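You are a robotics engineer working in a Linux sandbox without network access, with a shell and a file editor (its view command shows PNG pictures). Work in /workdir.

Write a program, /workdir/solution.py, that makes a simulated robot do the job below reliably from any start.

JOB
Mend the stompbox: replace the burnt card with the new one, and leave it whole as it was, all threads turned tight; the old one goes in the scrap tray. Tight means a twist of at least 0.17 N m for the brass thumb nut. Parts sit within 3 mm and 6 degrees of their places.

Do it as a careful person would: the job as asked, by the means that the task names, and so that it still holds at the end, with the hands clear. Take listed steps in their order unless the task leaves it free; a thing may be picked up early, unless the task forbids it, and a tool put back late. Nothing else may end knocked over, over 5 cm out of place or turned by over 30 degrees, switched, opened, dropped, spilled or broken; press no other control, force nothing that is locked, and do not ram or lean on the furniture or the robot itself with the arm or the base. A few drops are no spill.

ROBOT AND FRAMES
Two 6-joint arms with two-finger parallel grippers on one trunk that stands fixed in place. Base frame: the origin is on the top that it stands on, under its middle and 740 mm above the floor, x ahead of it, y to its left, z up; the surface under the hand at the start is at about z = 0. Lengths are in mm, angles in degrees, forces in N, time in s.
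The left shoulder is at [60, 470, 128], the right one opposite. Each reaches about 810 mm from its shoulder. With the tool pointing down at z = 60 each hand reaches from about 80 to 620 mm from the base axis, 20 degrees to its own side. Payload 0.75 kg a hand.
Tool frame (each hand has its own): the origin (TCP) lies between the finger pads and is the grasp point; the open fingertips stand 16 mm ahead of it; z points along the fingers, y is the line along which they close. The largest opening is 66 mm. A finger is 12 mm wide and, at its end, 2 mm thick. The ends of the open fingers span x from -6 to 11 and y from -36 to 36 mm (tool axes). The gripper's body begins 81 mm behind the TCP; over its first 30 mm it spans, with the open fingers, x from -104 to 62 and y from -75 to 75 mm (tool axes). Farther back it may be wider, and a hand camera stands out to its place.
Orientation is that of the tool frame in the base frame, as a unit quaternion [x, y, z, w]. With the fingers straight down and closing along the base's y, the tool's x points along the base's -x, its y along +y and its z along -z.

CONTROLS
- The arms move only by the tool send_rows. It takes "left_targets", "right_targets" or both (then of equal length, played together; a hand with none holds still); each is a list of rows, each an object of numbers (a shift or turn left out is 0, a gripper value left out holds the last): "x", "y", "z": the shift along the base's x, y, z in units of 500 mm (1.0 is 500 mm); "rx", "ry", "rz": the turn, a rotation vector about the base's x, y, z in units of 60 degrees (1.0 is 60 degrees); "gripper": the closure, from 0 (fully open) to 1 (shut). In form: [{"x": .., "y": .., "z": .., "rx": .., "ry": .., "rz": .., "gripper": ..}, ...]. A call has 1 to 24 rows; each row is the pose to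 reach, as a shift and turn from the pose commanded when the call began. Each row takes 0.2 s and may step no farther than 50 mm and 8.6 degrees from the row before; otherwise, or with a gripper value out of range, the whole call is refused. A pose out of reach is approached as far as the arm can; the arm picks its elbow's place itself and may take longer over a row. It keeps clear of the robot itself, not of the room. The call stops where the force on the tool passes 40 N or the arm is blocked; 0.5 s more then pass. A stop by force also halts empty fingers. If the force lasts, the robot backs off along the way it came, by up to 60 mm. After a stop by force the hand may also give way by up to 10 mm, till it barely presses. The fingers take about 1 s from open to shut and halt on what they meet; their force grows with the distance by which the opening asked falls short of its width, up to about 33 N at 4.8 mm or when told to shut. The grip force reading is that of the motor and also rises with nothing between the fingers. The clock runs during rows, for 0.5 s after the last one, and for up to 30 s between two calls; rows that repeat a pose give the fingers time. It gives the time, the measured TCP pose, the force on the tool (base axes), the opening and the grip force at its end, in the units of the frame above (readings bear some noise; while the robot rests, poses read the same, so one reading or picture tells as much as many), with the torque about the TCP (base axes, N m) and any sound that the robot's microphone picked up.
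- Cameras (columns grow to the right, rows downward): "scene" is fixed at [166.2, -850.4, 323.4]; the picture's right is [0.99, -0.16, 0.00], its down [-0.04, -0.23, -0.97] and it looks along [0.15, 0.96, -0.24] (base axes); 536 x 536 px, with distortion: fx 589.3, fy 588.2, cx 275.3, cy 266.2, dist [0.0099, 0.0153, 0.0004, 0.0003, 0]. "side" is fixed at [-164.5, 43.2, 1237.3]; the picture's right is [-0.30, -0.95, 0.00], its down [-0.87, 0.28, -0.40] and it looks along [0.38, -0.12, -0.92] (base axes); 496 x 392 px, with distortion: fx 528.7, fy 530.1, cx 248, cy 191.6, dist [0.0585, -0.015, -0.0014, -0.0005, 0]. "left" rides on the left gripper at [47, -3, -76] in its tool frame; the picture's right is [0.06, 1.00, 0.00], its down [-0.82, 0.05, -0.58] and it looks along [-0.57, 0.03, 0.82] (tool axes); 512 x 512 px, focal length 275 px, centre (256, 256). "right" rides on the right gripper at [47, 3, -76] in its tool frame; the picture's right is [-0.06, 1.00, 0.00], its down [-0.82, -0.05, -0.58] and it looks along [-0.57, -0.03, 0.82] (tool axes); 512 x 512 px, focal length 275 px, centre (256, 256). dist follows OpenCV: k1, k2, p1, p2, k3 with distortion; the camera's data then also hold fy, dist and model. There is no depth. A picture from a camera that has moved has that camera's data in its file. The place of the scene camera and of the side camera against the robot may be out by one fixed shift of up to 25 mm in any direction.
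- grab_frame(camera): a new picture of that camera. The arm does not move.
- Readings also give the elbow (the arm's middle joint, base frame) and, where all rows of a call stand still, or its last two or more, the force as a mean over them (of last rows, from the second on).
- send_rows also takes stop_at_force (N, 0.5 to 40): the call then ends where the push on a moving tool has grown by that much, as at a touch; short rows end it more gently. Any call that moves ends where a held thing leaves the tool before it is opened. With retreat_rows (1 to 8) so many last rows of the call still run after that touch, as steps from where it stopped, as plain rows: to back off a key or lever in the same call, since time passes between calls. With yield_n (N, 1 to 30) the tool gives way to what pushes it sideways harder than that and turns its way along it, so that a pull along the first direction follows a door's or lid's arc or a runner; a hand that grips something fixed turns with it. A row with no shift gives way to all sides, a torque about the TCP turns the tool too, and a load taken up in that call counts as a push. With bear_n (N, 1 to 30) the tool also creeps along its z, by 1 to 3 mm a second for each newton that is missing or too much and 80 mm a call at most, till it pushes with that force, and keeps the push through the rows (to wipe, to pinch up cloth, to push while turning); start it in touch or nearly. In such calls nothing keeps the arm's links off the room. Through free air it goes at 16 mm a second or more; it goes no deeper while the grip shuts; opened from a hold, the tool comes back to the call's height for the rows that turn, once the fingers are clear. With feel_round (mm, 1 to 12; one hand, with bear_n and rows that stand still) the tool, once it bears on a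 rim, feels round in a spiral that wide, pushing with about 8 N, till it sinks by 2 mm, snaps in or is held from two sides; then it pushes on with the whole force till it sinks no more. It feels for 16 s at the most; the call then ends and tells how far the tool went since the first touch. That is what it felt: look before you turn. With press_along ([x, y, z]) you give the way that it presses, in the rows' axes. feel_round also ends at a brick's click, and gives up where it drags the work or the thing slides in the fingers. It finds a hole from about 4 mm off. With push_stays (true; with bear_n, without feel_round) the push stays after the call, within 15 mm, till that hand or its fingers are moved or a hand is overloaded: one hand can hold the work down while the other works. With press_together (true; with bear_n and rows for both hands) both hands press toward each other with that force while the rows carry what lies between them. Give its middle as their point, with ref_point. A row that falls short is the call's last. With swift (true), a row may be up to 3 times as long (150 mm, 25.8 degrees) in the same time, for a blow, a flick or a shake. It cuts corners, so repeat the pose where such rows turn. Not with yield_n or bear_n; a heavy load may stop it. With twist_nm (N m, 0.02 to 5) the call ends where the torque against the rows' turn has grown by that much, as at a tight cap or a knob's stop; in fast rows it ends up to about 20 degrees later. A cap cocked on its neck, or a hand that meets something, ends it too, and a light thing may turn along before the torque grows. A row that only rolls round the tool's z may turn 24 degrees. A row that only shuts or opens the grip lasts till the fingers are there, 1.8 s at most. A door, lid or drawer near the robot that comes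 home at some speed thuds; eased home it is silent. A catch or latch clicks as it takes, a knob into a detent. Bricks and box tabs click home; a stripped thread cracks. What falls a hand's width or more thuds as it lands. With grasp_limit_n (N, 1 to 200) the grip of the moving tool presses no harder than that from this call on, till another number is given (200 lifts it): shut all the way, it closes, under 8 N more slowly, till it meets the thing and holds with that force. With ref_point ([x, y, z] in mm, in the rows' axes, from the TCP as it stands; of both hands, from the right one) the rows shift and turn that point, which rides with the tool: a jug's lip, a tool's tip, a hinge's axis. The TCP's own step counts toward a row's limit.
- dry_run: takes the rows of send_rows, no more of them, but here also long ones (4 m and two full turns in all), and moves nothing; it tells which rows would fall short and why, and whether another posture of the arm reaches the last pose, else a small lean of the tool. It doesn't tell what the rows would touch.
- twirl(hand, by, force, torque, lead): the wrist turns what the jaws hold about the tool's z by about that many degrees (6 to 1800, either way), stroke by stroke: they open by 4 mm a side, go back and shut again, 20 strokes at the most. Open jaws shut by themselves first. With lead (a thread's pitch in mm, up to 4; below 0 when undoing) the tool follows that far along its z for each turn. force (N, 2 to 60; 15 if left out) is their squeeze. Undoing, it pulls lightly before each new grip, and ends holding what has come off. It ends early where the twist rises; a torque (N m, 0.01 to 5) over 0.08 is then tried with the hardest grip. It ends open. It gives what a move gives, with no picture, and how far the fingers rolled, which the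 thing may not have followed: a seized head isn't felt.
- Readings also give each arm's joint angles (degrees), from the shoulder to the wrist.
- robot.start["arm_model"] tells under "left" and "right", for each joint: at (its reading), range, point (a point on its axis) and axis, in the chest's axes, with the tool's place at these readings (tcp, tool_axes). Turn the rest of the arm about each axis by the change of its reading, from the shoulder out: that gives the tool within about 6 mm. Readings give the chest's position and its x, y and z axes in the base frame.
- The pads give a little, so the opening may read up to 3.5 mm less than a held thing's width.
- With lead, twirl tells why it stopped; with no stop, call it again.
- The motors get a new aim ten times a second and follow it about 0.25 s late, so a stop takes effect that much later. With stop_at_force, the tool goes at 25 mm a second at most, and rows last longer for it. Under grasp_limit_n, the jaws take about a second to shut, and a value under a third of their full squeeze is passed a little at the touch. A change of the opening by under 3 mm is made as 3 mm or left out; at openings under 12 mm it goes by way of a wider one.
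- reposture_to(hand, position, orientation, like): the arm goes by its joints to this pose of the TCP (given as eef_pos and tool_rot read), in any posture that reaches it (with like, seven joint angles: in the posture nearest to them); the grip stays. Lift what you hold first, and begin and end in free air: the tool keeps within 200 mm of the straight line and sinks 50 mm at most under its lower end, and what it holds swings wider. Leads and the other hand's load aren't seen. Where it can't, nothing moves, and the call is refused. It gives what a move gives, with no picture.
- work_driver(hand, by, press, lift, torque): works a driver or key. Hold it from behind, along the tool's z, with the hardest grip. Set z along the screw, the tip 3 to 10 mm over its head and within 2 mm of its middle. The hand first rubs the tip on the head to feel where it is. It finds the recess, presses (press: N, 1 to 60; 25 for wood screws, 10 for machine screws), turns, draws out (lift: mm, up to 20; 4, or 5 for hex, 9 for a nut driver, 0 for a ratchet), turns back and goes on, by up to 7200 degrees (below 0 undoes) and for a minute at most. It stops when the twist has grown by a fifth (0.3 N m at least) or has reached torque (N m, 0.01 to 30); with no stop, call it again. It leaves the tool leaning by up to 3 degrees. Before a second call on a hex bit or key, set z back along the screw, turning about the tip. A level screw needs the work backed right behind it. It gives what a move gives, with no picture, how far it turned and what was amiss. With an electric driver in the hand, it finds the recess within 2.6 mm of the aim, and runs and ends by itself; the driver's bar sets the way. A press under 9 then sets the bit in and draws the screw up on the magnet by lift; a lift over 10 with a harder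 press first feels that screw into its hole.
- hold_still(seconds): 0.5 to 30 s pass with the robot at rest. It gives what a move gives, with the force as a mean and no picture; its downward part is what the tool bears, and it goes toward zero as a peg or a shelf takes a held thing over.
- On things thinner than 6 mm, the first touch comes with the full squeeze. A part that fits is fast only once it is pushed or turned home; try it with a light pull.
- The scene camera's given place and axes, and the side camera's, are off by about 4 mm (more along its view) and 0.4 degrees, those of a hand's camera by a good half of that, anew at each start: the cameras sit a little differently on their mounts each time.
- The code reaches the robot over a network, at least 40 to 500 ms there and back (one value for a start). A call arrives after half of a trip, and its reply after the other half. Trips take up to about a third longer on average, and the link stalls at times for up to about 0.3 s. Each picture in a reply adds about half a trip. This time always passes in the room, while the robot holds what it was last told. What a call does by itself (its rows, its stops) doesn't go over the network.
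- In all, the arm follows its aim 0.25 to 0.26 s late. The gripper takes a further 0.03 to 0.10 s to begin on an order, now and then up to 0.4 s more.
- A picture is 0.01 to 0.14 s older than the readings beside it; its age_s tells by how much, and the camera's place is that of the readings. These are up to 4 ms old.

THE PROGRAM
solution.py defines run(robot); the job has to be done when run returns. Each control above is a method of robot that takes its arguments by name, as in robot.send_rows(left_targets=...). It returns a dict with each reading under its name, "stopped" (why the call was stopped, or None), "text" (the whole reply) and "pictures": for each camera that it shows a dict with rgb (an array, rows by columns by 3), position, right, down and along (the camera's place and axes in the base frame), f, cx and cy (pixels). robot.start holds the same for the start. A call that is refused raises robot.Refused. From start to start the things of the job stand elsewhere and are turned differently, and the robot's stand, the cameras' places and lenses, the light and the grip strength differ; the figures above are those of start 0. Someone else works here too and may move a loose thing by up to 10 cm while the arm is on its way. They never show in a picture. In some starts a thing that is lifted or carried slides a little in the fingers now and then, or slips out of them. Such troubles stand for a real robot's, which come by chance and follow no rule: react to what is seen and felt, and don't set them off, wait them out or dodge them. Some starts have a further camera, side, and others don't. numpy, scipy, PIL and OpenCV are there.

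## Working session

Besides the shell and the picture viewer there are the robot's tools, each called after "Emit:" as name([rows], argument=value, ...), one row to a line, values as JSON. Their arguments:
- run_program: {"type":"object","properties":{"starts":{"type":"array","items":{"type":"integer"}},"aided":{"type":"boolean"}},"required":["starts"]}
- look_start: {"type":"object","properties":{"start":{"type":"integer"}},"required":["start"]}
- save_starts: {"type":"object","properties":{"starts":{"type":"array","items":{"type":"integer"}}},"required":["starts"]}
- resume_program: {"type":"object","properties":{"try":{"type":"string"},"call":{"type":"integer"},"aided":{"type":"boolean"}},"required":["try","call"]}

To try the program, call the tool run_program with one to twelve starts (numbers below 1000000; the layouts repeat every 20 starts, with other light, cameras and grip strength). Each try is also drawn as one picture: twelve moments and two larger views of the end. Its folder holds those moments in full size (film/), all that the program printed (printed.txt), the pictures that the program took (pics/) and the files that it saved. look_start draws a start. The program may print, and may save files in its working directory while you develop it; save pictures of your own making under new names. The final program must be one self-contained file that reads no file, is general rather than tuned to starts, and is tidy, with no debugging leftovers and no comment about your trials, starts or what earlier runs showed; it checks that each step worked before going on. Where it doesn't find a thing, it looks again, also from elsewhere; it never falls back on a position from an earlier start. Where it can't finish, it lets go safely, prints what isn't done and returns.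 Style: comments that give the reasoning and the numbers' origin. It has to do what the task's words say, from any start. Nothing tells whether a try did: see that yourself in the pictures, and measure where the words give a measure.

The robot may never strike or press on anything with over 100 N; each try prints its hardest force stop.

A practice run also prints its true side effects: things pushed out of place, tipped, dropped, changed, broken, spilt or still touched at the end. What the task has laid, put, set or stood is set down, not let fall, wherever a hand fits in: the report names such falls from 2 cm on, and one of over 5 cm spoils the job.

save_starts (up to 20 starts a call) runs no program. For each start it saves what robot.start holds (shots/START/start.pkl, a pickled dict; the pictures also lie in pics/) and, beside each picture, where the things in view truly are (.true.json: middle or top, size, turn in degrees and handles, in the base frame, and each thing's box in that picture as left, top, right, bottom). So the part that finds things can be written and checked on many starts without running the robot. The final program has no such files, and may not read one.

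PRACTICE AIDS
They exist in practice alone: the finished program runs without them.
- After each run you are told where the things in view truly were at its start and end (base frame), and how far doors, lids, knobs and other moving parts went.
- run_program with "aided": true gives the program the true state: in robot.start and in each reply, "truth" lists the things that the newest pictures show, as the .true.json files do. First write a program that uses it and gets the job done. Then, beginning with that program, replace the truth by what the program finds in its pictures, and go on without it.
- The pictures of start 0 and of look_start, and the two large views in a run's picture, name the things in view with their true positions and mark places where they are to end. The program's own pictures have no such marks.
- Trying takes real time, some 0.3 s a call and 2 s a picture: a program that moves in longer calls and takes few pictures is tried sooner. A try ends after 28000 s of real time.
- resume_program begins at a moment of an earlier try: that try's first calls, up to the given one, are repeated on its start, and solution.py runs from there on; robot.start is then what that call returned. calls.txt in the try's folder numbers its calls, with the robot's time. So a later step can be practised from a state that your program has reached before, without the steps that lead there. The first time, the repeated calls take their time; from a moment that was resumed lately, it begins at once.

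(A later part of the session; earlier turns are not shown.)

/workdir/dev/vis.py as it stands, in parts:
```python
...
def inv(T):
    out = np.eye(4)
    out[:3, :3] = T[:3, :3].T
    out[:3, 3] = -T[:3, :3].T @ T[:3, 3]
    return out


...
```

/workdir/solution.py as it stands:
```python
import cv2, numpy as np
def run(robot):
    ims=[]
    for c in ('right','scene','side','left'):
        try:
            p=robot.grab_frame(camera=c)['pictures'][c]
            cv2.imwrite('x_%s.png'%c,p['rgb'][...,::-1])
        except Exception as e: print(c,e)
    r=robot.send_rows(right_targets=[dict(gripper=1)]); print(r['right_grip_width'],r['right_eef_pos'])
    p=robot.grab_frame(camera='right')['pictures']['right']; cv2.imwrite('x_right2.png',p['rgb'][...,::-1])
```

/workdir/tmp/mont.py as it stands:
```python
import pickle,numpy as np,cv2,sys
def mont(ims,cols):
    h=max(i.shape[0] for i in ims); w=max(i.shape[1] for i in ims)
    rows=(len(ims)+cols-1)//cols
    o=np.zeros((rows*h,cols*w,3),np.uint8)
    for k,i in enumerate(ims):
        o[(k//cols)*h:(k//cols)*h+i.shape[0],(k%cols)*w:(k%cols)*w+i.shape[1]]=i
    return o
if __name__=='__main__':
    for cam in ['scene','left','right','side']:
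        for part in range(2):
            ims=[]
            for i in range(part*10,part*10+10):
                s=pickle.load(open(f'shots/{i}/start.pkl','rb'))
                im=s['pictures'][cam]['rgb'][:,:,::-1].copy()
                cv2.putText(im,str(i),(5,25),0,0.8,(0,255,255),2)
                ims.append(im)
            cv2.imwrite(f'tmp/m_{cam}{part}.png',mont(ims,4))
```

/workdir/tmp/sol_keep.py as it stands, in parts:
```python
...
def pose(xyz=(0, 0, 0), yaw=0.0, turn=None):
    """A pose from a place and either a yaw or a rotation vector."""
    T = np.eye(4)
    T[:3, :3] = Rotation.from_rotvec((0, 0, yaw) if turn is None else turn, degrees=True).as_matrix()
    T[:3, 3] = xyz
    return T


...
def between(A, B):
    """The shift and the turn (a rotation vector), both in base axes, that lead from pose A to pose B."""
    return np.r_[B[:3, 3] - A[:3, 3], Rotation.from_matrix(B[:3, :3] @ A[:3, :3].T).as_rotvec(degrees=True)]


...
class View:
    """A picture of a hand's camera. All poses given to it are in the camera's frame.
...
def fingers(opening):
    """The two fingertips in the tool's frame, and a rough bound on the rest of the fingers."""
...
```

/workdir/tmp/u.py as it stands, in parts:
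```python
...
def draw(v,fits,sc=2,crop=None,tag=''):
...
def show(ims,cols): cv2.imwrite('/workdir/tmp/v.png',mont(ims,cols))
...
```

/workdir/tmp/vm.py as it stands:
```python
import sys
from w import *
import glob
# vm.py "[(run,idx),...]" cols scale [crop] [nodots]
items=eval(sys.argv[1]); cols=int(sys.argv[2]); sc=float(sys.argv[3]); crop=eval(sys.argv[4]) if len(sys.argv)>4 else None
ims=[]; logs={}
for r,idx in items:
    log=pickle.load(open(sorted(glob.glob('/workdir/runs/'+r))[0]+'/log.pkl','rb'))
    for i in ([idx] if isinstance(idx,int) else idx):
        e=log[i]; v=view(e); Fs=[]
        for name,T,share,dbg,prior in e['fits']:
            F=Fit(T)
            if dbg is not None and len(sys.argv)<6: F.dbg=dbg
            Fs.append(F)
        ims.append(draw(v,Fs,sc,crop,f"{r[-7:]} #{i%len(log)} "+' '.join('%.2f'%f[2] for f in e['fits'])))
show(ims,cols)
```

View /workdir/tmp/v.png

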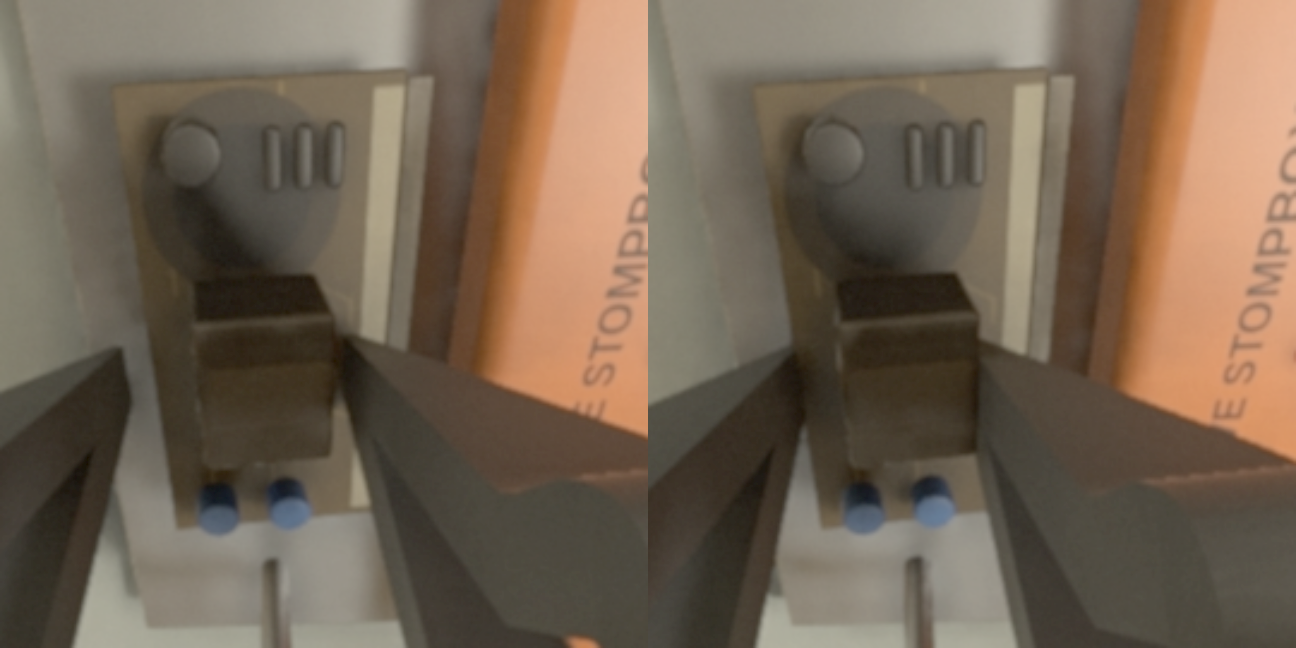

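```bash
cd /workdir; cp tmp/sol_keep.py solution.py; grep -h mount runs/03[012]_*/log.txt | cut -c1-80; sed -n 36,66p runs/032_start15/log.txt | cut -c1-170
```

```text
1 left mount [ 3.53 -1.04 -0.13] 0.9424083769633508
2 right mount [-1.07  2.41  0.43] 0.9948979591836735
1 left mount [ 1.77 -1.64 -2.19] 0.9109947643979057
2 right mount [ 0.07 -0.22  6.54] 0.6581632653061225
1 left mount [-1.18  0.47 -0.85] 0.8923076923076924
2 right mount [-2.15  0.99  4.7 ] 0.8928571428571429
1 left mount [1.4  1.81 2.17] 0.9536082474226805
2 right mount [ 1.89 -0.59  1.13] 0.8247422680412371
1 left mount [ 0.35 -0.25 -0.12] 0.689119170984456
2 right mount [ 0.37 -1.96 -1.59] 0.8290155440414507
1 left mount [-0.95  1.88  2.9 ] 0.9438775510204082
2 right mount [-1.71  1.05  0.68] 0.9387755102040817
1 left mount [-1.13  1.73  0.51] 0.9226804123711341
2 right mount [2.7  1.24 0.64] 0.8205128205128205
1 left mount [-1.58 -0.25  3.95] 0.9846938775510204
2 right mount [-0.26 -1.74  3.47] 0.9949238578680203
1 left mount [-0.98 -1.3   3.67] 0.923469387755102
2 right mount [ 1.27 -0.49 -1.91] 0.9473684210526315
1 left mount [-3.86  0.47  2.65] 0.7333333333333333
2 right mount [-0.56  2.88  2.03] 0.766497461928934
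1 left mount [-1.3   2.65  4.9 ] 0.9441624365482234
2 right mount [ 0.25 -0.73  0.93] 0.9695431472081218
1 left mount [ 0.83 -0.34  0.14] 0.7589743589743589
2 right mount [ 0.62 -0.63 -1.45] 0.772020725388601
1 left mount [-1.18  0.47 -0.85] 0.8923076923076924
2 right mount [-2.15  0.99  4.7 ] 0.8928571428571429
1 left mount [-1.13  1.73  0.51] 0.9226804123711341
2 right mount [2.7  1.24 0.64] 0.8205128205128205
1 left mount [ 3.53 -1.04 -0.13] 0.9424083769633508
2 right mount [-1.07  2.41  0.43] 0.9948979591836735
1 left mount [ 0.35 -0.25 -0.12] 0.689119170984456
2 right mount [ 0.37 -1.96 -1.59] 0.8290155440414507
1 left mount [0.92 0.98 1.81] 0.7653061224489796
2 right mount [ 0.39 -0.07  4.45] 0.7868020304568528
1 left mount [1.87 0.59 1.57] 0.882051282051282
2 right mount [ 0.58 -3.23  2.9 ] 0.9119170984455959
1 left mount [-0.25 -1.17  1.36] 0.868020304568528
2 right mount [ 0.02 -0.81  8.26] 0.8434343434343434
1 left mount [-1.61  0.07  7.4 ] 0.9597989949748744
2 right mount [-0.15 -0.19  2.85] 0.9289340101522843
1 left mount [-0.95  1.88  2.9 ] 0.9438775510204082
2 right mount [-1.71  1.05  0.68] 0.9387755102040817
1 left mount [-1.58 -0.25  3.95] 0.9846938775510204
2 right mount [-0.26 -1.74  3.47] 0.9949238578680203
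1 left mount [-0.98 -1.3   3.67] 0.923469387755102
2 right mount [ 1.27 -0.49 -1.91] 0.9473684210526315
1 left mount [-3.86  0.47  2.65] 0.7333333333333333
2 right mount [-0.56  2.88  2.03] 0.766497461928934
59   #8 l saw thumb nut 0.95 89 at [219.39 108.88   0.07] -125.0 moved [ 0.72  0.25  0.61 -0.  ] lean [-1.73 -2.32] spare 188
59 ===== take off the first nut t=132
59 grip right 0.0 cost 1
63   #9 r saw stompbox 0.90 528 at [313.15  27.12 -11.47] -118.7 moved [  5.39   3.3  -10.93   6.24] lean [0. 0.] spare 63
65   #10 r saw stompbox 0.91 507 at [308.21  26.86 -11.42] -118.4 moved [-0.46 -0.2   0.4   0.34] lean [1.54 1.22] spare 83
65    align [ 0.62  1.83 -0.94 -0.13  0.06  0.28]
67   #11 r saw stompbox 0.93 500 at [307.7   26.85 -11.41] -118.2 moved [ 0.18 -0.21 -0.02  0.16] lean [1.65 1.26] spare 90
67    align [ 0.45  0.75  0.57 -0.03 -0.08 -0.24]
73   #12 r saw stompbox 0.89 460 at [307.45  26.88 -11.29] -118.2 moved [ 0.04 -0.35  0.19  0.06] lean [1.58 1.29] spare 94
73    align [-0.35 -0.46 -1.69 -0.17  0.08  0.08]
75    stroke  [306.4 -37.7  62.4] f [-2.7, -1.3, 4.8] tq 0.15 w 24.0 32.9 q6 -149.7 lag -0.23  
77    stroke  [307.9 -36.6  63. ] f [-1.5, -0.6, -0.4] tq 0.10 w 23.8 32.6 q6 -150.2 lag -0.05  
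79    stroke  [308.4 -36.6  62.4] f [-2.7, -1.3, -0.3] tq 0.09 w 23.7 32.6 q6 -149.8 lag -0.24  
81    stroke  [309.7 -36.1  62.4] f [-2.2, -2.7, -0.1] tq 0.11 w 23.4 32.8 q6 -150.0 lag -0.22  
83    stroke  [308.  -37.2  62.2] f [2.8, 6.2, 5.7] tq 0.16 w 23.4 32.7 q6 -150.0 lag -0.25  
85    stroke  [309.6 -36.1  63.5] f [0.8, 2.1, 2.5] tq 0.15 w 23.2 32.5 q6 -150.0 lag -0.30  
87    stroke  [308.6 -36.7  63.3] f [1.0, 2.9, 3.4] tq 0.12 w 23.2 32.3 q6 -150.1 lag -0.21  
89    stroke  [308.8 -36.2  62.3] f [2.4, 6.4, 3.6] tq 0.08 w 21.8 33.2 q6 -150.1 lag -0.09  
90 hold thumb nut 21.8
91 free place thumb nut [220. -80.] -118 room 46 in box [135.39 -26.56]
97   #13 held thumb nut 1.00 33 moved [-3.7  -5.43  0.19  0.03  0.    0.  ] at [-3.89 -2.96 20.82] sd [0.24 0.25 0.25 0.69 0.69 0.01]
99    lower [-0.6  -0.5  -0.08] behind 4.4
100    lower [-0.7  -1.   -0.06] behind 4.4
101    lower [-1.   -0.1   0.06] behind 4.4
102    lower [ 0.    0.8  -0.92] behind 4.4
103    lower [-0.8 -0.7  0.2] behind 4.4
104    lower [ 0.1  -0.4  -0.69] behind 4.4
105    lower [0.6  0.5  0.93] behind 4.4
106    lower [ 0.3   0.2  -0.35] behind 4.4
107    lower [0.6  0.8  1.87] behind 4.4
108    lower [0.6  0.7  4.19] behind 4.4
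```

```bash
cd /workdir; cat tmp/w.py; ls shots | tr '\n' ' '; ls shots/15; cat shots/15/pics/*right*.json 2>/dev/null | head -30
```

```text
import sys,pickle,json,time
sys.path[:0]=['/workdir/tmp']
from mont import mont
for f in ('a_vis','b_parts'): exec(open(f'/workdir/src/{f}.py').read())
np.set_printoptions(suppress=True,linewidth=200,precision=2)
_init=View.__init__
def _i(self,p): _init(self,p); self.rgb=p['rgb']
View.__init__=_i
src=open('/workdir/tmp/u.py').read(); exec(src[src.index('def draw'):])
def view(e):
    v=View(e['pic']); v.front=[(fingers(e['w']),inv(e.get('mount',mount(e['hand']))))]; return v
0 1 10 11 12 13 14 15 16 17 18 19 2 3 4 5 6 7 8 9 pics
start.pkl
{"position": [287.3, -106.1, 294.4], "right": [0.0518, 0.9985, -0.0178], "down": [0.8244, -0.0326, 0.565], "along": [0.5635, -0.0439, -0.825], "f": 275.4, "cx": 256.0, "cy": 256.0, "age_s": 0.027}{"time_s": 0.0, "things": [{"name": "stompbox", "centre": [312.0, 25.0, 29.0], "size": [156.0, 126.0, 57.0], "yaw": -122.0, "tilt": 0, "foot_top_z": [0.0, 57.0], "box": [302, 0, 512, 195]}, {"name": "stompbox cover", "centre": [340.0, 8.0, 28.0], "size": [150.0, 52.0, 38.0], "yaw": -122.0, "tilt": 0, "foot_top_z": [9.0, 47.0], "box": [305, 60, 488, 206]}, {"name": "new card", "centre": [296.0, 227.0, 22.0], "size": [70.0, 36.0, 26.0], "yaw": -98.0, "tilt": 0, "foot_top_z": [9.0, 35.0]}, {"name": "brass thumb nut", "centre": [370.0, 56.0, 55.0], "size": [25.0, 25.0, 17.0], "yaw": -122.0, "tilt": 0, "foot_top_z": [47.0, 64.0], "box": [438, 159, 477, 192]}, {"name": "brass thumb nut", "centre": [311.0, -40.0, 55.0], "size": [25.0, 25.0, 17.0], "yaw": -122.0, "tilt": 0, "foot_top_z": [47.0, 64.0], "box": [333, 89, 371, 129]}, {"name": "scrap tray", "top": [295.0, -219.0, 4.0], "size": [128.0, 98.0], "yaw":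 -97.0}, {"name": "scrap tray", "centre": [295.0, -219.0, 13.0], "size": [140.0, 110.0, 25.0], "yaw": -97.0, "tilt": 0, "foot_top_z": [0.0, 25.0], "box": [36, 21, 220, 170]}, {"name": "spares board", "centre": [284.0, 229.0, 8.0], "size": [130.0, 120.0, 15.0], "yaw": -98.0, "tilt": 0, "foot_top_z": [0.0, 16.0]}, {"name": "stompbox leaflet", "centre": [563.0, 24.0, 133.0], "size": [420.0, 193.0, 265.0], "yaw": -92.0, "tilt": 0, "foot_top_z": [0.0, 265.0], "box": [191, 246, 512, 512]}, {"name": "blue synth plug", "centre": [270.0, -456.0, 7.0], "size": [14.0, 14.0, 70.0], "yaw": -90.0, "tilt": 90, "foot_top_z": [0.0, 14.0]}, {"name": "red synth plug", "centre": [270.0, 455.0, 7.0], "size": [14.0, 14.0, 70.0], "yaw": -90.0, "tilt": 90, "foot_top_z": [0.0, 14.0]}, {"name": "blue synth lead", "centre": [386.0, -468.0, 2.0], "corners": [[454.0, -479.0, 2.0], [455.0, -454.0, 2.0], [303.0, -456.0, 7.0], [303.0, -481.0, 7.0]], "top_z": 7.0, "box": [0, 238, 8, 257]}, {"name": "blue synth plug", "centre": [270.0, -481.0, 7.0], "size": [14.0, 14.0, 70.0], "yaw": -90.0, "tilt": 90, "foot_top_z": [0.0, 14.0]}, {"name": "red synth lead", "centre": [386.0, 468.0, 2.0], "corners": [[461.0, 455.0, 2.0], [461.0, 480.0, 2.0], [303.0, 480.0, 7.0], [303.0, 455.0, 7.0]], "top_z": 7.0}, {"name": "green synth plug", "centre": [270.0, -502.0, 7.0], "size": [14.0, 14.0, 70.0], "yaw": -90.0, "tilt": 90, "foot_top_z": [0.0, 14.0]}]}
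```

```bash
cd /workdir/tmp; sed -n '/def draw/,$p' u.py; cat > t38.py <<'E'
from w import *
ims=[]
for run,side in (('032_start15','right'),('032_start17','left'),('030_start1','right'),('032_start0','right')):
    C=pickle.load(open(f'/workdir/runs/{run}/calls.pkl','rb')); s=C[0][2]
    view=View(s['pictures'][side]); home=pose(s[side+'_eef_pos'],turn=Rotation.from_quat(s[side+'_tool_rot']).as_rotvec(degrees=True))
    given=inv(home)@view.read
    fit = view.fit(fingers(s[side+'_grip_width']), inv(given), (3, 3, 3, 0.3, 0.3, 0.3), (20, 14, 8, 4, 2), given[:3, 3])
    print(run,side,s[side+'_grip_width'],between(given,inv(fit.T)),fit.share,fit.spread)
    ims.append(draw(view,[fit],2,(60,170,452,370),run+side))
show(ims,2)
E
python t38.py
```

```text
def draw(v,fits,sc=2,crop=None,tag=''):
    im=cv2.resize(v.rgb[:,:,::-1],None,fx=sc,fy=sc,interpolation=cv2.INTER_CUBIC)
    for F in fits:
        if not hasattr(F,'dbg'): continue
        pts,n,found,trust,miss,good=F.dbg
        at=(v.pixels(apply(F.T,pts))+0.5)*sc-0.5
        for a,g in zip(at,good):
            cv2.circle(im,(int(a[0]*16),int(a[1]*16)),14,(0,255,0) if g else (255,0,255),-1,cv2.LINE_AA,4)
    if crop: im=im[int(crop[1]*sc):int(crop[3]*sc),int(crop[0]*sc):int(crop[2]*sc)].copy()
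    cv2.putText(im,tag,(5,18),0,0.55,(0,255,255),2)
    return im
def ortho(v,T,z,x0,x1,y0,y1,res=5,grid=10):
    xs=np.arange(x0*res,x1*res+1)/res; ys=np.arange(y1*res,y0*res-1,-1)/res
    X,Y=np.meshgrid(xs,ys); P=np.dstack([X,Y,np.full_like(X,z)])
    px=v.pixels(apply(T,P)).astype(np.float32)
    im=cv2.remap(v.rgb[:,:,::-1].copy(),px[...,0],px[...,1],cv2.INTER_CUBIC)
    if grid:
        for x in np.arange(np.ceil(x0/grid)*grid,x1+.1,grid):
            for y in np.arange(np.ceil(y0/grid)*grid,y1+.1,grid):
                cv2.drawMarker(im,(int((x-x0)*res),int((y1-y)*res)),(0,255,255) if x==0 or y==0 else (255,255,0),cv2.MARKER_CROSS,5,1)
    return im
def show(ims,cols): cv2.imwrite('/workdir/tmp/v.png',mont(ims,cols))
def plot(series,w=520,h=200,title='',line=True):
    im=np.full((h,w,3),255,np.uint8)
    xs=np.concatenate([np.asarray(s[0],float) for s in series]); ys=np.concatenate([np.asarray(s[1],float) for s in series])
    x0,x1,y0,y1=xs.min(),xs.max()+1e-9,ys.min(),ys.max()+1e-9
    def m(x,y): return (int(45+(x-x0)/(x1-x0)*(w-55)),int(h-18-(y-y0)/(y1-y0)*(h-30)))
    if y0<0<y1: cv2.line(im,m(x0,0),m(x1,0),(200,200,200))
    if x0<0<x1: cv2.line(im,m(0,y0),m(0,y1),(200,200,200))
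    for s,c in zip(series,[(200,0,0),(0,120,255),(0,160,0),(0,0,200),(0,0,0),(200,0,200)]):
        P=[m(x,y) for x,y in zip(*s)]
        for i,p in enumerate(P):
            cv2.circle(im,p,2,c,-1)
            if line and i: cv2.line(im,P[i-1],p,c,1,cv2.LINE_AA)
    for t,p in((f'{y1:.2f}',(0,12)),(f'{y0:.2f}',(0,h-18)),(f'{x0:.2f}',(40,h-3)),(f'{x1:.2f}',(w-50,h-3)),(title,(w//2-40,12))): cv2.putText(im,t,p,0,0.4,(0,0,0),1)
    return im
def jac(am,q,chest):
    T=np.eye(4); ax=[];pt=[]
    for j in range(7):
        a=np.array(am['axis'][j]); p=np.array(am['point'][j])+chest
        if j==2: continue
        ax.append(T[:3,:3]@a); pt.append(apply(T,p))
        T=T@pose(p,turn=a*(q[j]-am['at'][j]))@pose(-p)
    tcp=apply(T,np.array(am['tcp'])+chest)
    return np.array([np.r_[np.cross(a,tcp-p)*np.pi/180,a] for a,p in zip(ax,pt)]).T,tcp
from scipy.optimize import least_squares
def ba(build,P,free,obs,rounds=3,reaches=(3,2),pivot=(0,0,0),fixpose=False,slack=(8,8,8,4,4,4)):
    """obs: list of dict(v=View,T=pose,others=[], arg=None)"""
    P=dict(P)
    for r in range(rounds):
        H=np.zeros((len(free),len(free))); g=np.zeros(len(free)); rs=[]
        for o in obs:
            v=o['v']; B=(lambda Q: build(Q,o['arg'])) if 'arg' in o else build
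            shape=B(P)
            F=v.fit(shape,o['T'],others=o.get('others',()),reaches=reaches,pivot=pivot,slack=o.get('slack',slack)); o['T']=F.T; o['F']=F
            if not hasattr(F,'dbg'): continue
            pts,n,found,trust,miss,good=F.dbg
            A=np.vstack([s.starts for s in shape]); Bb=np.vstack([s.ends for s in shape]); d=Bb-A
            t=np.clip(((pts[:,None]-A)*d).sum(2)/(d*d).sum(1),0,1)
            k=norm(A+t[...,None]*d-pts[:,None],axis=2).argmin(1); t=t[np.arange(len(k)),k][:,None]
            def res(sh,T):
                A=np.vstack([s.starts for s in sh]); Bb=np.vstack([s.ends for s in sh])
                return ((found-v.pixels(apply(T,A[k]*(1-t)+Bb[k]*t)))*n).sum(1)
            r0=res(shape,F.T); rs.append(r0[good])
            Jp=np.array([(r0-res(B({**P,f:P[f]+0.01}),F.T))/0.01 for f in free]).T
            Jt=np.array([(r0-res(shape,F.T@pose(e[:3],turn=e[3:])))/0.01 for e in np.eye(6)*0.01]).T
            w=trust/(1+(r0/max(0.5,reaches[-1]/2.5))**2)**2
            Htt=Jt.T@(Jt*w[:,None])+np.diag(2.25/np.array(o.get('slack',slack),float)**2); Htp=Jt.T@(Jp*w[:,None]); K=np.linalg.solve(Htt,Htp)
            H+=Jp.T@(Jp*w[:,None])-Htp.T@K; g+=Jp.T@(w*r0)-K.T@(Jt.T@(w*r0))
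        H+=np.eye(len(free))*0.5
        dx=np.linalg.solve(H,g)
        for f,x in zip(free,dx): P[f]+=x
    sd=np.sqrt(np.diag(np.linalg.inv(H)))
    print('rms %.3f'%np.concatenate(rs).std(),'share %.2f'%np.mean([o['F'].share for o in obs]),' '.join(f'{f}={P[f]:.2f}({s:.2f})' for f,s in zip(free,sd)))
    return P
def multi(v,shape,T,pivot,others=(),d=7,**kw):
    Fs=[v.fit(shape,T@pose((dx,dy,0)),others,reaches=(12,8,4,2),pivot=pivot,**kw) for dx,dy in ((0,0),(d,0),(-d,0),(0,d),(0,-d))]
    return max(Fs,key=lambda F:F.share)
def truth(e,name):
    t=[t for t in e['truth'] if t['name']==name and 'centre' in t][0]
    return pose((*t['centre'][:2],0),t['yaw'])
def mount(h):
    s=1 if h=='left' else -1
    M=pose((47,-3*s,-76)); A=np.array([[0.058*s,0.998,0],[-0.8175,0.048*s,-0.5745],[-0.5737,0.033*s,0.8184]]).T
    u,_,vt=np.linalg.svd(A); M[:3,:3]=u@vt; return M
032_start15 right 65.9 [ 0.02 -0.81  8.26  0.32 -0.03 -0.83] 0.8434343434343434 [0.31 0.49 0.35 0.24 0.24 0.17]
032_start17 left 66.0 [-1.61  0.07  7.4   0.01  0.05 -0.24] 0.9597989949748744 [0.25 0.4  0.24 0.19 0.19 0.12]
030_start1 right 66.1 [ 0.07 -0.22  6.54  0.12  0.16  0.01] 0.6581632653061225 [0.3  0.48 0.44 0.23 0.23 0.22]
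032_start0 right 66.1 [-1.07  2.41  0.43 -0.03  0.2   0.16] 0.9948979591836735 [0.23 0.41 0.26 0.2  0.19 0.12]
```

View /workdir/tmp/v.png

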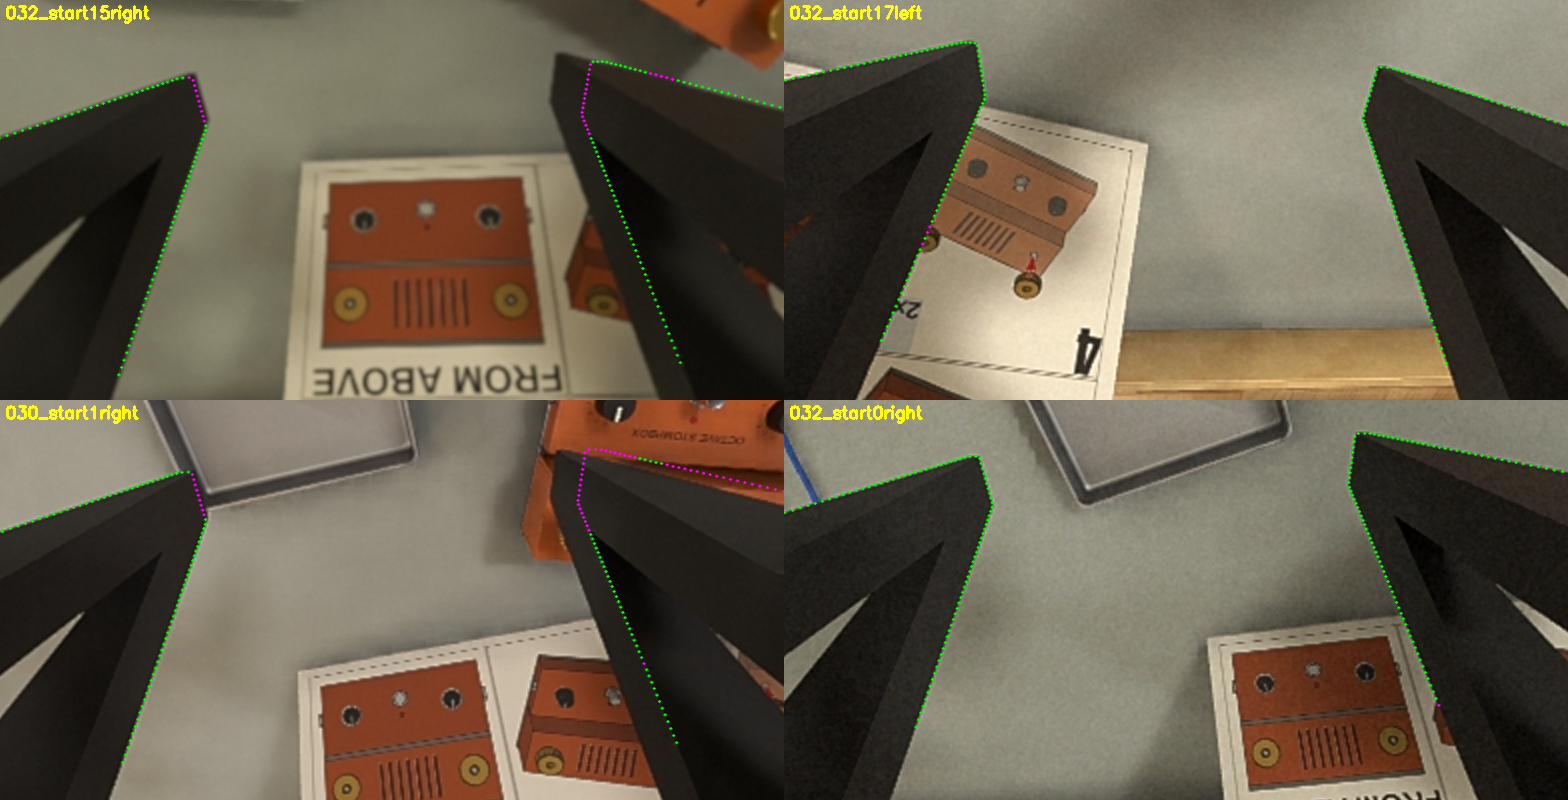

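```bash
cd /workdir/tmp; cat > t38.py <<'E'
from w import *
import itertools
for n in range(20):
  s=pickle.load(open(f'/workdir/shots/{n}/start.pkl','rb'))
  for side in ('left','right'):
    view=View(s['pictures'][side]); home=pose(s[side+'_eef_pos'],turn=Rotation.from_quat(s[side+'_tool_rot']).as_rotvec(degrees=True))
    given=inv(home)@view.read; sh=fingers(s[side+'_grip_width'])
    f0 = view.fit(sh, inv(given), (3, 3, 3, 0.3, 0.3, 0.3), (20, 14, 8, 4, 2), given[:3, 3])
    t=time.time()
    fs=[view.fit(sh, inv(pose(d)@given), (3, 3, 3, 0.3, 0.3, 0.3), (10, 6, 4, 2), given[:3, 3]) for d in itertools.product((-3,0,3),(-3,0,3),(-5,0,5))]
    f=max(fs,key=lambda f:f.share); k=sum(norm(between(g.T,f.T)[:3])<1 for g in fs)
    print(n,side[0],between(given,inv(f0.T))[:3],'%.2f'%f0.share,'->',between(given,inv(f.T)),'%.2f'%f.share,k,'%.1fs'%(time.time()-t))
E
python t38.py
```

```text
0 l [ 3.53 -1.04 -0.13] 0.94 -> [ 3.53 -1.12 -0.17 -0.   -0.01 -0.17] 0.94 12 0.3s
0 r [-1.07  2.41  0.43] 0.99 -> [-1.11  2.41  0.38 -0.03  0.24  0.16] 0.99 16 0.3s
1 l [ 1.77 -1.64 -2.19] 0.91 -> [ 1.79 -1.74 -2.11 -0.04  0.19 -0.09] 0.92 12 0.3s
1 r [ 0.07 -0.22  6.54] 0.66 -> [ 3.54  2.37 -1.11  0.16  0.06 -0.16] 0.71 6 0.3s
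2 l [-0.95  1.88  2.9 ] 0.94 -> [-0.98  1.88  2.84 -0.15  0.15 -0.16] 0.94 19 0.3s
2 r [-1.71  1.05  0.68] 0.94 -> [-1.75  1.05  0.63  0.12  0.24 -0.08] 0.94 18 0.3s
3 l [-1.13  1.73  0.51] 0.92 -> [-1.17  1.73  0.44 -0.01  0.25 -0.33] 0.92 16 0.4s
3 r [2.7  1.24 0.64] 0.82 -> [ 2.7   1.24  0.64 -0.02  0.15  0.  ] 0.82 11 0.3s
4 l [-1.58 -0.25  3.95] 0.98 -> [-1.62 -0.3   3.91 -0.19  0.11  0.  ] 0.99 20 0.3s
4 r [-0.26 -1.74  3.47] 0.99 -> [-0.29 -1.81  3.42  0.21  0.02 -0.14] 0.99 22 0.3s
5 l [-0.98 -1.3   3.67] 0.92 -> [-0.99 -1.3   3.71 -0.07  0.18  0.04] 0.93 19 0.3s
5 r [ 1.27 -0.49 -1.91] 0.95 -> [ 1.28 -0.42 -1.95  0.17  0.11  0.03] 0.96 17 0.4s
6 l [-3.86  0.47  2.65] 0.73 -> [-3.87  0.41  2.72 -0.01  0.17 -0.23] 0.74 11 0.3s
6 r [-0.56  2.88  2.03] 0.77 -> [-0.59  2.96  2.03  0.02  0.19  0.19] 0.77 11 0.3s
7 l [-1.3   2.65  4.9 ] 0.94 -> [-1.35  2.66  4.84 -0.07  0.27 -0.03] 0.95 18 0.4s
7 r [ 0.25 -0.73  0.93] 0.97 -> [ 0.22 -0.72  0.85 -0.03  0.16  0.13] 0.97 19 0.3s
8 l [ 0.83 -0.34  0.14] 0.76 -> [ 0.8  -0.33  0.14 -0.07  0.1   0.07] 0.76 16 0.4s
8 r [ 0.62 -0.63 -1.45] 0.77 -> [ 0.58 -0.62 -1.46  0.05  0.24  0.16] 0.77 13 0.3s
9 l [-0.01  4.27  1.36] 0.97 -> [-0.05  4.35  1.3   0.01  0.16 -0.38] 0.97 10 0.3s
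9 r [-2.62  0.69  0.79] 1.00 -> [-2.65  0.62  0.73  0.01  0.04  0.09] 1.00 13 0.4s
10 l [-1.18  0.47 -0.85] 0.89 -> [-1.22  0.47 -0.91 -0.    0.16 -0.08] 0.89 16 0.4s
10 r [-2.15  0.99  4.7 ] 0.89 -> [-2.13  1.07  4.65  0.03  0.15  0.08] 0.90 21 0.4s
11 l [1.4  1.81 2.17] 0.95 -> [ 1.39  1.8   2.12 -0.08  0.12 -0.08] 0.95 14 0.4s
11 r [ 1.89 -0.59  1.13] 0.82 -> [ 1.86 -0.6   1.12  0.03  0.14  0.03] 0.82 15 0.4s
12 l [ 0.35 -0.25 -0.12] 0.69 -> [ 0.37 -0.25 -0.12 -0.05  0.04 -0.05] 0.69 12 0.4s
12 r [ 0.37 -1.96 -1.59] 0.83 -> [ 0.39 -1.96 -1.63  0.05  0.11  0.  ] 0.83 12 0.4s
13 l [0.92 0.98 1.81] 0.77 -> [ 0.9   0.99  1.85 -0.05  0.11 -0.06] 0.77 16 0.4s
13 r [ 0.39 -0.07  4.45] 0.79 -> [ 0.4  -0.07  4.39  0.1   0.13 -0.04] 0.79 13 0.3s
14 l [1.87 0.59 1.57] 0.88 -> [ 1.85  0.6   1.57 -0.11  0.06  0.15] 0.88 18 0.3s
14 r [ 0.58 -3.23  2.9 ] 0.91 -> [ 0.54 -3.31  2.85  0.05 -0.    0.2 ] 0.91 13 0.3s
15 l [-0.25 -1.17  1.36] 0.87 -> [-0.26 -1.18  1.41 -0.24  0.08  0.21] 0.88 21 0.3s
15 r [ 0.02 -0.81  8.26] 0.84 -> [ 2.99  2.66 -0.85  0.14  0.01 -0.08] 0.88 10 0.3s
16 l [ 3.04 -1.62  1.21] 1.00 -> [ 3.02 -1.69  1.16  0.01 -0.08 -0.  ] 1.00 12 0.3s
16 r [ 0.53  2.12 -0.15] 0.90 -> [ 0.48  2.2  -0.21  0.13  0.11 -0.02] 0.90 14 0.3s
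17 l [-1.61  0.07  7.4 ] 0.96 -> [-1.62  0.06  7.43  0.01  0.05 -0.24] 0.96 20 0.3s
17 r [-0.15 -0.19  2.85] 0.93 -> [-0.18 -0.18  2.8   0.09  0.28  0.03] 0.93 21 0.3s
18 l [ 0.05 -0.39  1.08] 0.89 -> [ 0.04 -0.38  1.12 -0.1   0.13  0.09] 0.90 20 0.3s
18 r [0.43 1.29 9.33] 0.77 -> [ 3.39  4.69  0.15  0.02 -0.04  0.02] 0.88 4 0.3s
19 l [ 2.18 -1.82  0.2 ] 0.86 -> [ 2.18 -1.83  0.14  0.15  0.04 -0.22] 0.87 13 0.3s
19 r [ 3.06 -0.15 -2.33] 0.96 -> [ 3.03 -0.15 -2.38 -0.02  0.16  0.25] 0.96 11 0.3s
```

```bash
cd /workdir; grep -n "free place" runs/032_start17/log.txt; sed -n '/put the cover back/,$p' runs/032_start17/log.txt | cut -c1-170 | head -30;  python - <<'E'
import pickle
for r in ('032_start17','032_start14'):
  c=pickle.load(open(f'runs/{r}/calls.pkl','rb')); last={}
  for i,(n,kw,rep) in enumerate(c):
    s=sorted((t['centre'] for t in rep.get('truth',[]) if t['name']=='brass thumb nut' and t['centre'][2]<12))
    if s!=last and 270<i<310: print(r,i,n,rep.get('t'),s)
    last=s
E
sed -n '/put the cover back/,$p' runs/032_start14/log.txt | cut -c1-170 | head -16; cd tmp; python vm.py "[('032_start17',[45,46,47,48]),('032_start14',[41,42])]" 3 1
```

```text
28:45 free place thumb nut [130. 160.] -36 room 46 in box [-132.06   85.9 ]
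57:95 free place thumb nut [310. -70.] -39 room 49 in box [136.45  23.5 ]
68:113 free place cover [320.  60.] -39 room 40 in box [ 62.7  131.02]
284 ===== put the cover back t=597
284 grip left 0.0 cost 1
287   #43 l saw stompbox 0.98 413 at [179.39   4.68   4.71] -37.1 moved [ 0.11 -1.11  0.22 -0.38] lean [ 4.74 -1.39] spare 139
289   #44 l saw stompbox 1.00 369 at [180.38   5.34   4.55] -36.8 moved [0.9  0.51 0.19 0.31] lean [ 4.8  -1.07] spare 151
289    align [ 0.66  1.15  0.57 -0.22 -0.4   0.33]
289    stud 1.0 21 [-0.04 -0.34]
291   #45 l saw thumb nut 0.91 52 at [126.01 156.6    7.34] -36.8 moved [-2.46 -0.87  1.84 -0.  ] lean [ 4.7  -0.87] spare 222
293   #46 LOST TRACK thumb nut 0.00 0
293   #46 NOT FOUND thumb nut 30 None
293 SETBACK the thumb nut was lost from sight
294 grip left 0.0 cost 1
297   #47 l saw stompbox 0.98 394 at [179.28   6.1    4.03] -37.0 moved [-0.96 -0.16 -0.29 -0.28] lean [ 4.7  -0.87] spare 140
299   #48 l saw stompbox 1.00 363 at [180.31   5.8    4.43] -36.8 moved [0.79 0.36 0.32 0.29] lean [ 4.77 -0.93] spare 154
299    align [ 1.93  0.68 -0.14  0.19 -0.27  0.31]
299    stud 1.0 20 [-0.25 -0.58]
301   #49 NOT FOUND thumb nut 45 None
303   #50 NOT FOUND thumb nut 150 None
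305   #51 NOT FOUND thumb nut 150 None
307   #52 NOT FOUND thumb nut 150 None
307 SETBACK the thumb nut can't be made out where it was
311 Traceback (most recent call last):
  File "solution.py", line 1326, in run
    try: _run(ROBOT[0])
         ~~~~^^^^^^^^^^
  File "solution.py", line 1283, in run
    Job(robot).run()
    ~~~~~~~~~~~~~~^^
  File "solution.py", line 1274, in run
    while steps and self.attempt(steps[0][1]):
                    ~~~~~~~~~~~~^^^^^^^^^^^^^
032_start17 292 send_rows 612.6 [[134.0, 235.0, 9.0], [305.0, -65.0, 9.0]]
287 ===== put the cover back t=557
287 grip left 0.0 cost -0
291   #41 l saw stompbox 0.68 281 at [229.02  16.42  -1.49] -162.0 moved [-5.51  2.11 -1.95 -4.58] lean [-5.27 -1.43] spare 48
293   #42 LOST TRACK stompbox 0.16 60
293   #42 l saw stompbox 0.66 253 at [228.08  18.97   1.15] -161.5 moved [-3.23  1.14  1.24  0.5 ] lean [-6.07 -0.22] spare 60
293    align [-0.56  2.6   3.19 -1.06 -1.72  0.36]
293    stud 0.0 0 [0. 0.]
295   #43 l saw thumb nut 0.96 52 at [365.88  32.17   2.87] -161.6 moved [ 3.35 -7.03  1.19  0.  ] lean [-7.   1.2] spare 32
297   #44 l saw thumb nut 0.97 95 at [368.07  30.01   1.62] -161.6 moved [-1.39  2.75 -1.25 -0.  ] lean [-7.   1.2] spare 58
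297    align [ 1.65 -1.6  -1.23  0.09  0.18 -0.07]
302   #45 l saw thumb nut 0.86 80 at [368.94  29.47   1.17] -161.6 moved [-0.66  0.79 -0.45  0.  ] lean [-7.   1.2] spare 61
302    align [ 1.39  0.91 -1.98  0.32  0.06  0.06]
307   #46 l saw thumb nut 0.86 82 at [369.2   29.23   0.98] -161.6 moved [-0.16  0.3  -0.2   0.  ] lean [-7.   1.2] spare 60
307    align [ 1.75  0.83 -0.88  0.14 -0.13  0.03]
312   #47 l saw thumb nut 0.80 85 at [369.16  29.32   0.76] -161.6 moved [ 0.01 -0.09 -0.22  0.  ] lean [-7.   1.2] spare 60
312    align [0.63 0.96 0.09 0.23 0.01 0.14]
```

View /workdir/tmp/v.png

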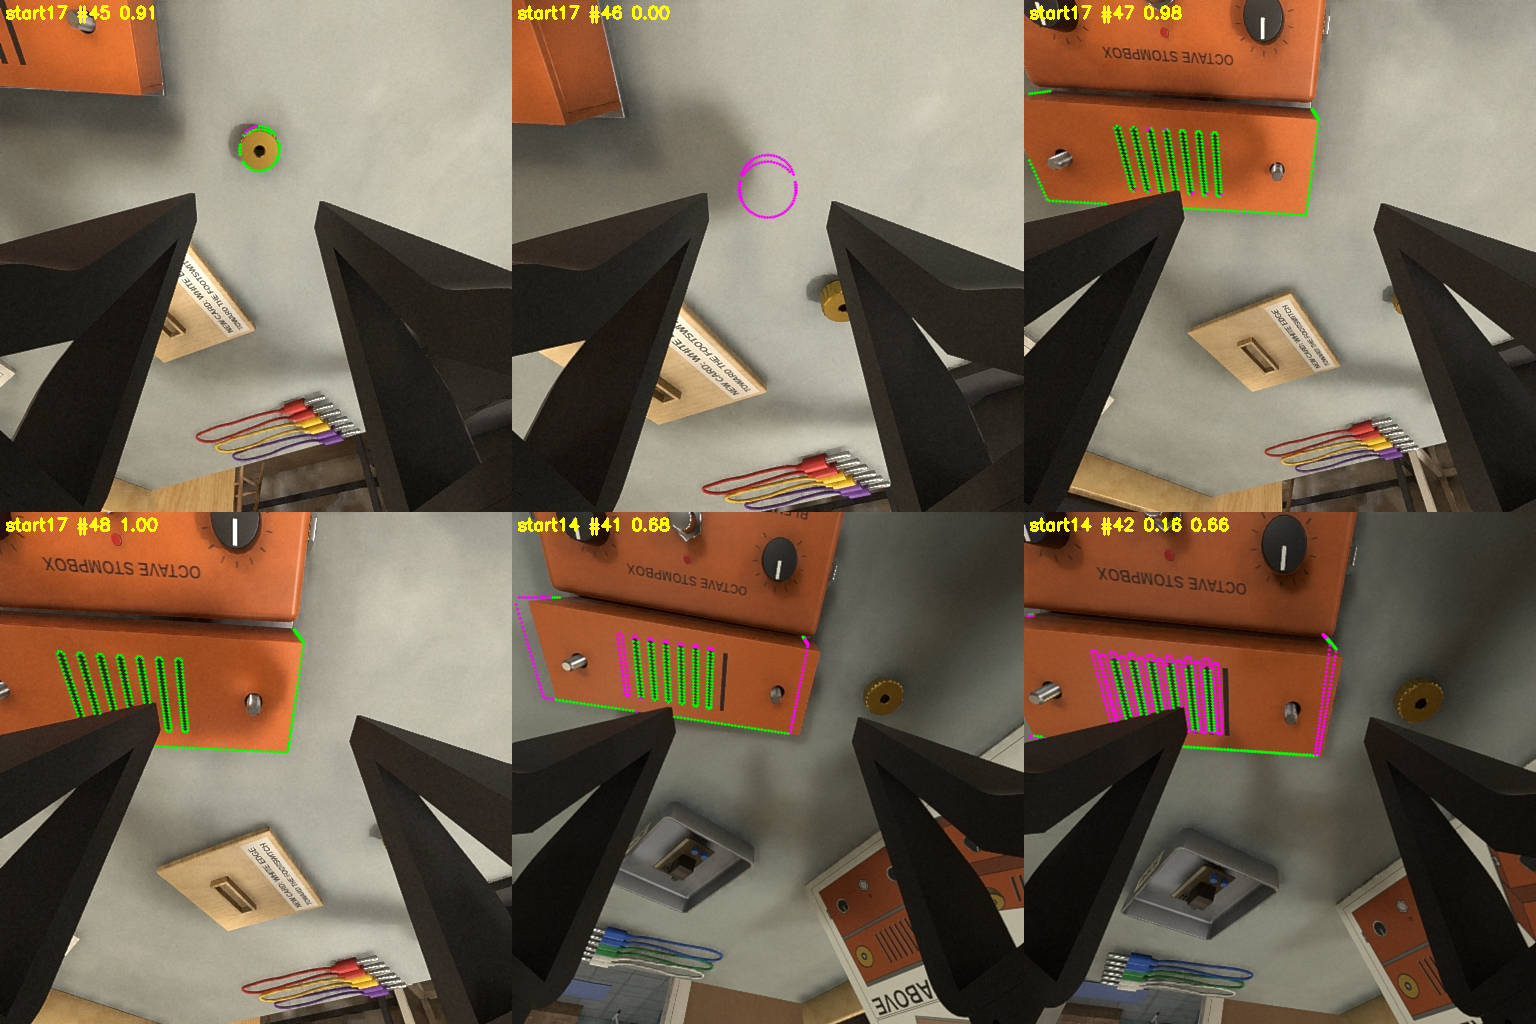

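```bash
cd /workdir; sed -n '/put the cover back/,$p' runs/032_start6/log.txt | cut -c1-170 | head -7; cd tmp; python vm.py "[('032_start17',[50,51,52]),('032_start6',[47,48,54])]" 3 1
```

```text
322 ===== put the cover back t=601
322 grip left 0.0 cost 1
326   #48 l saw stompbox 0.70 288 at [345.27 -23.51   1.8 ] -66.8 moved [-0.64 -2.32  1.61 -4.64] lean [-0.38  1.42] spare 53
330   #49 l saw stompbox 0.70 246 at [344.91 -22.71   1.68] -66.8 moved [-0.36 -0.22  0.08  0.02] lean [-0.28  1.58] spare 64
330    align [ 0.43  0.77 -1.77  0.07 -0.14 -0.24]
330    stud 0.0 0 [0. 0.]
332   #50 l saw thumb nut 0.87 48 at [279.57  90.04   4.4 ] -66.8 moved [-1.38 -0.57  1.44  0.  ] lean [-0.33  1.64] spare 128
```

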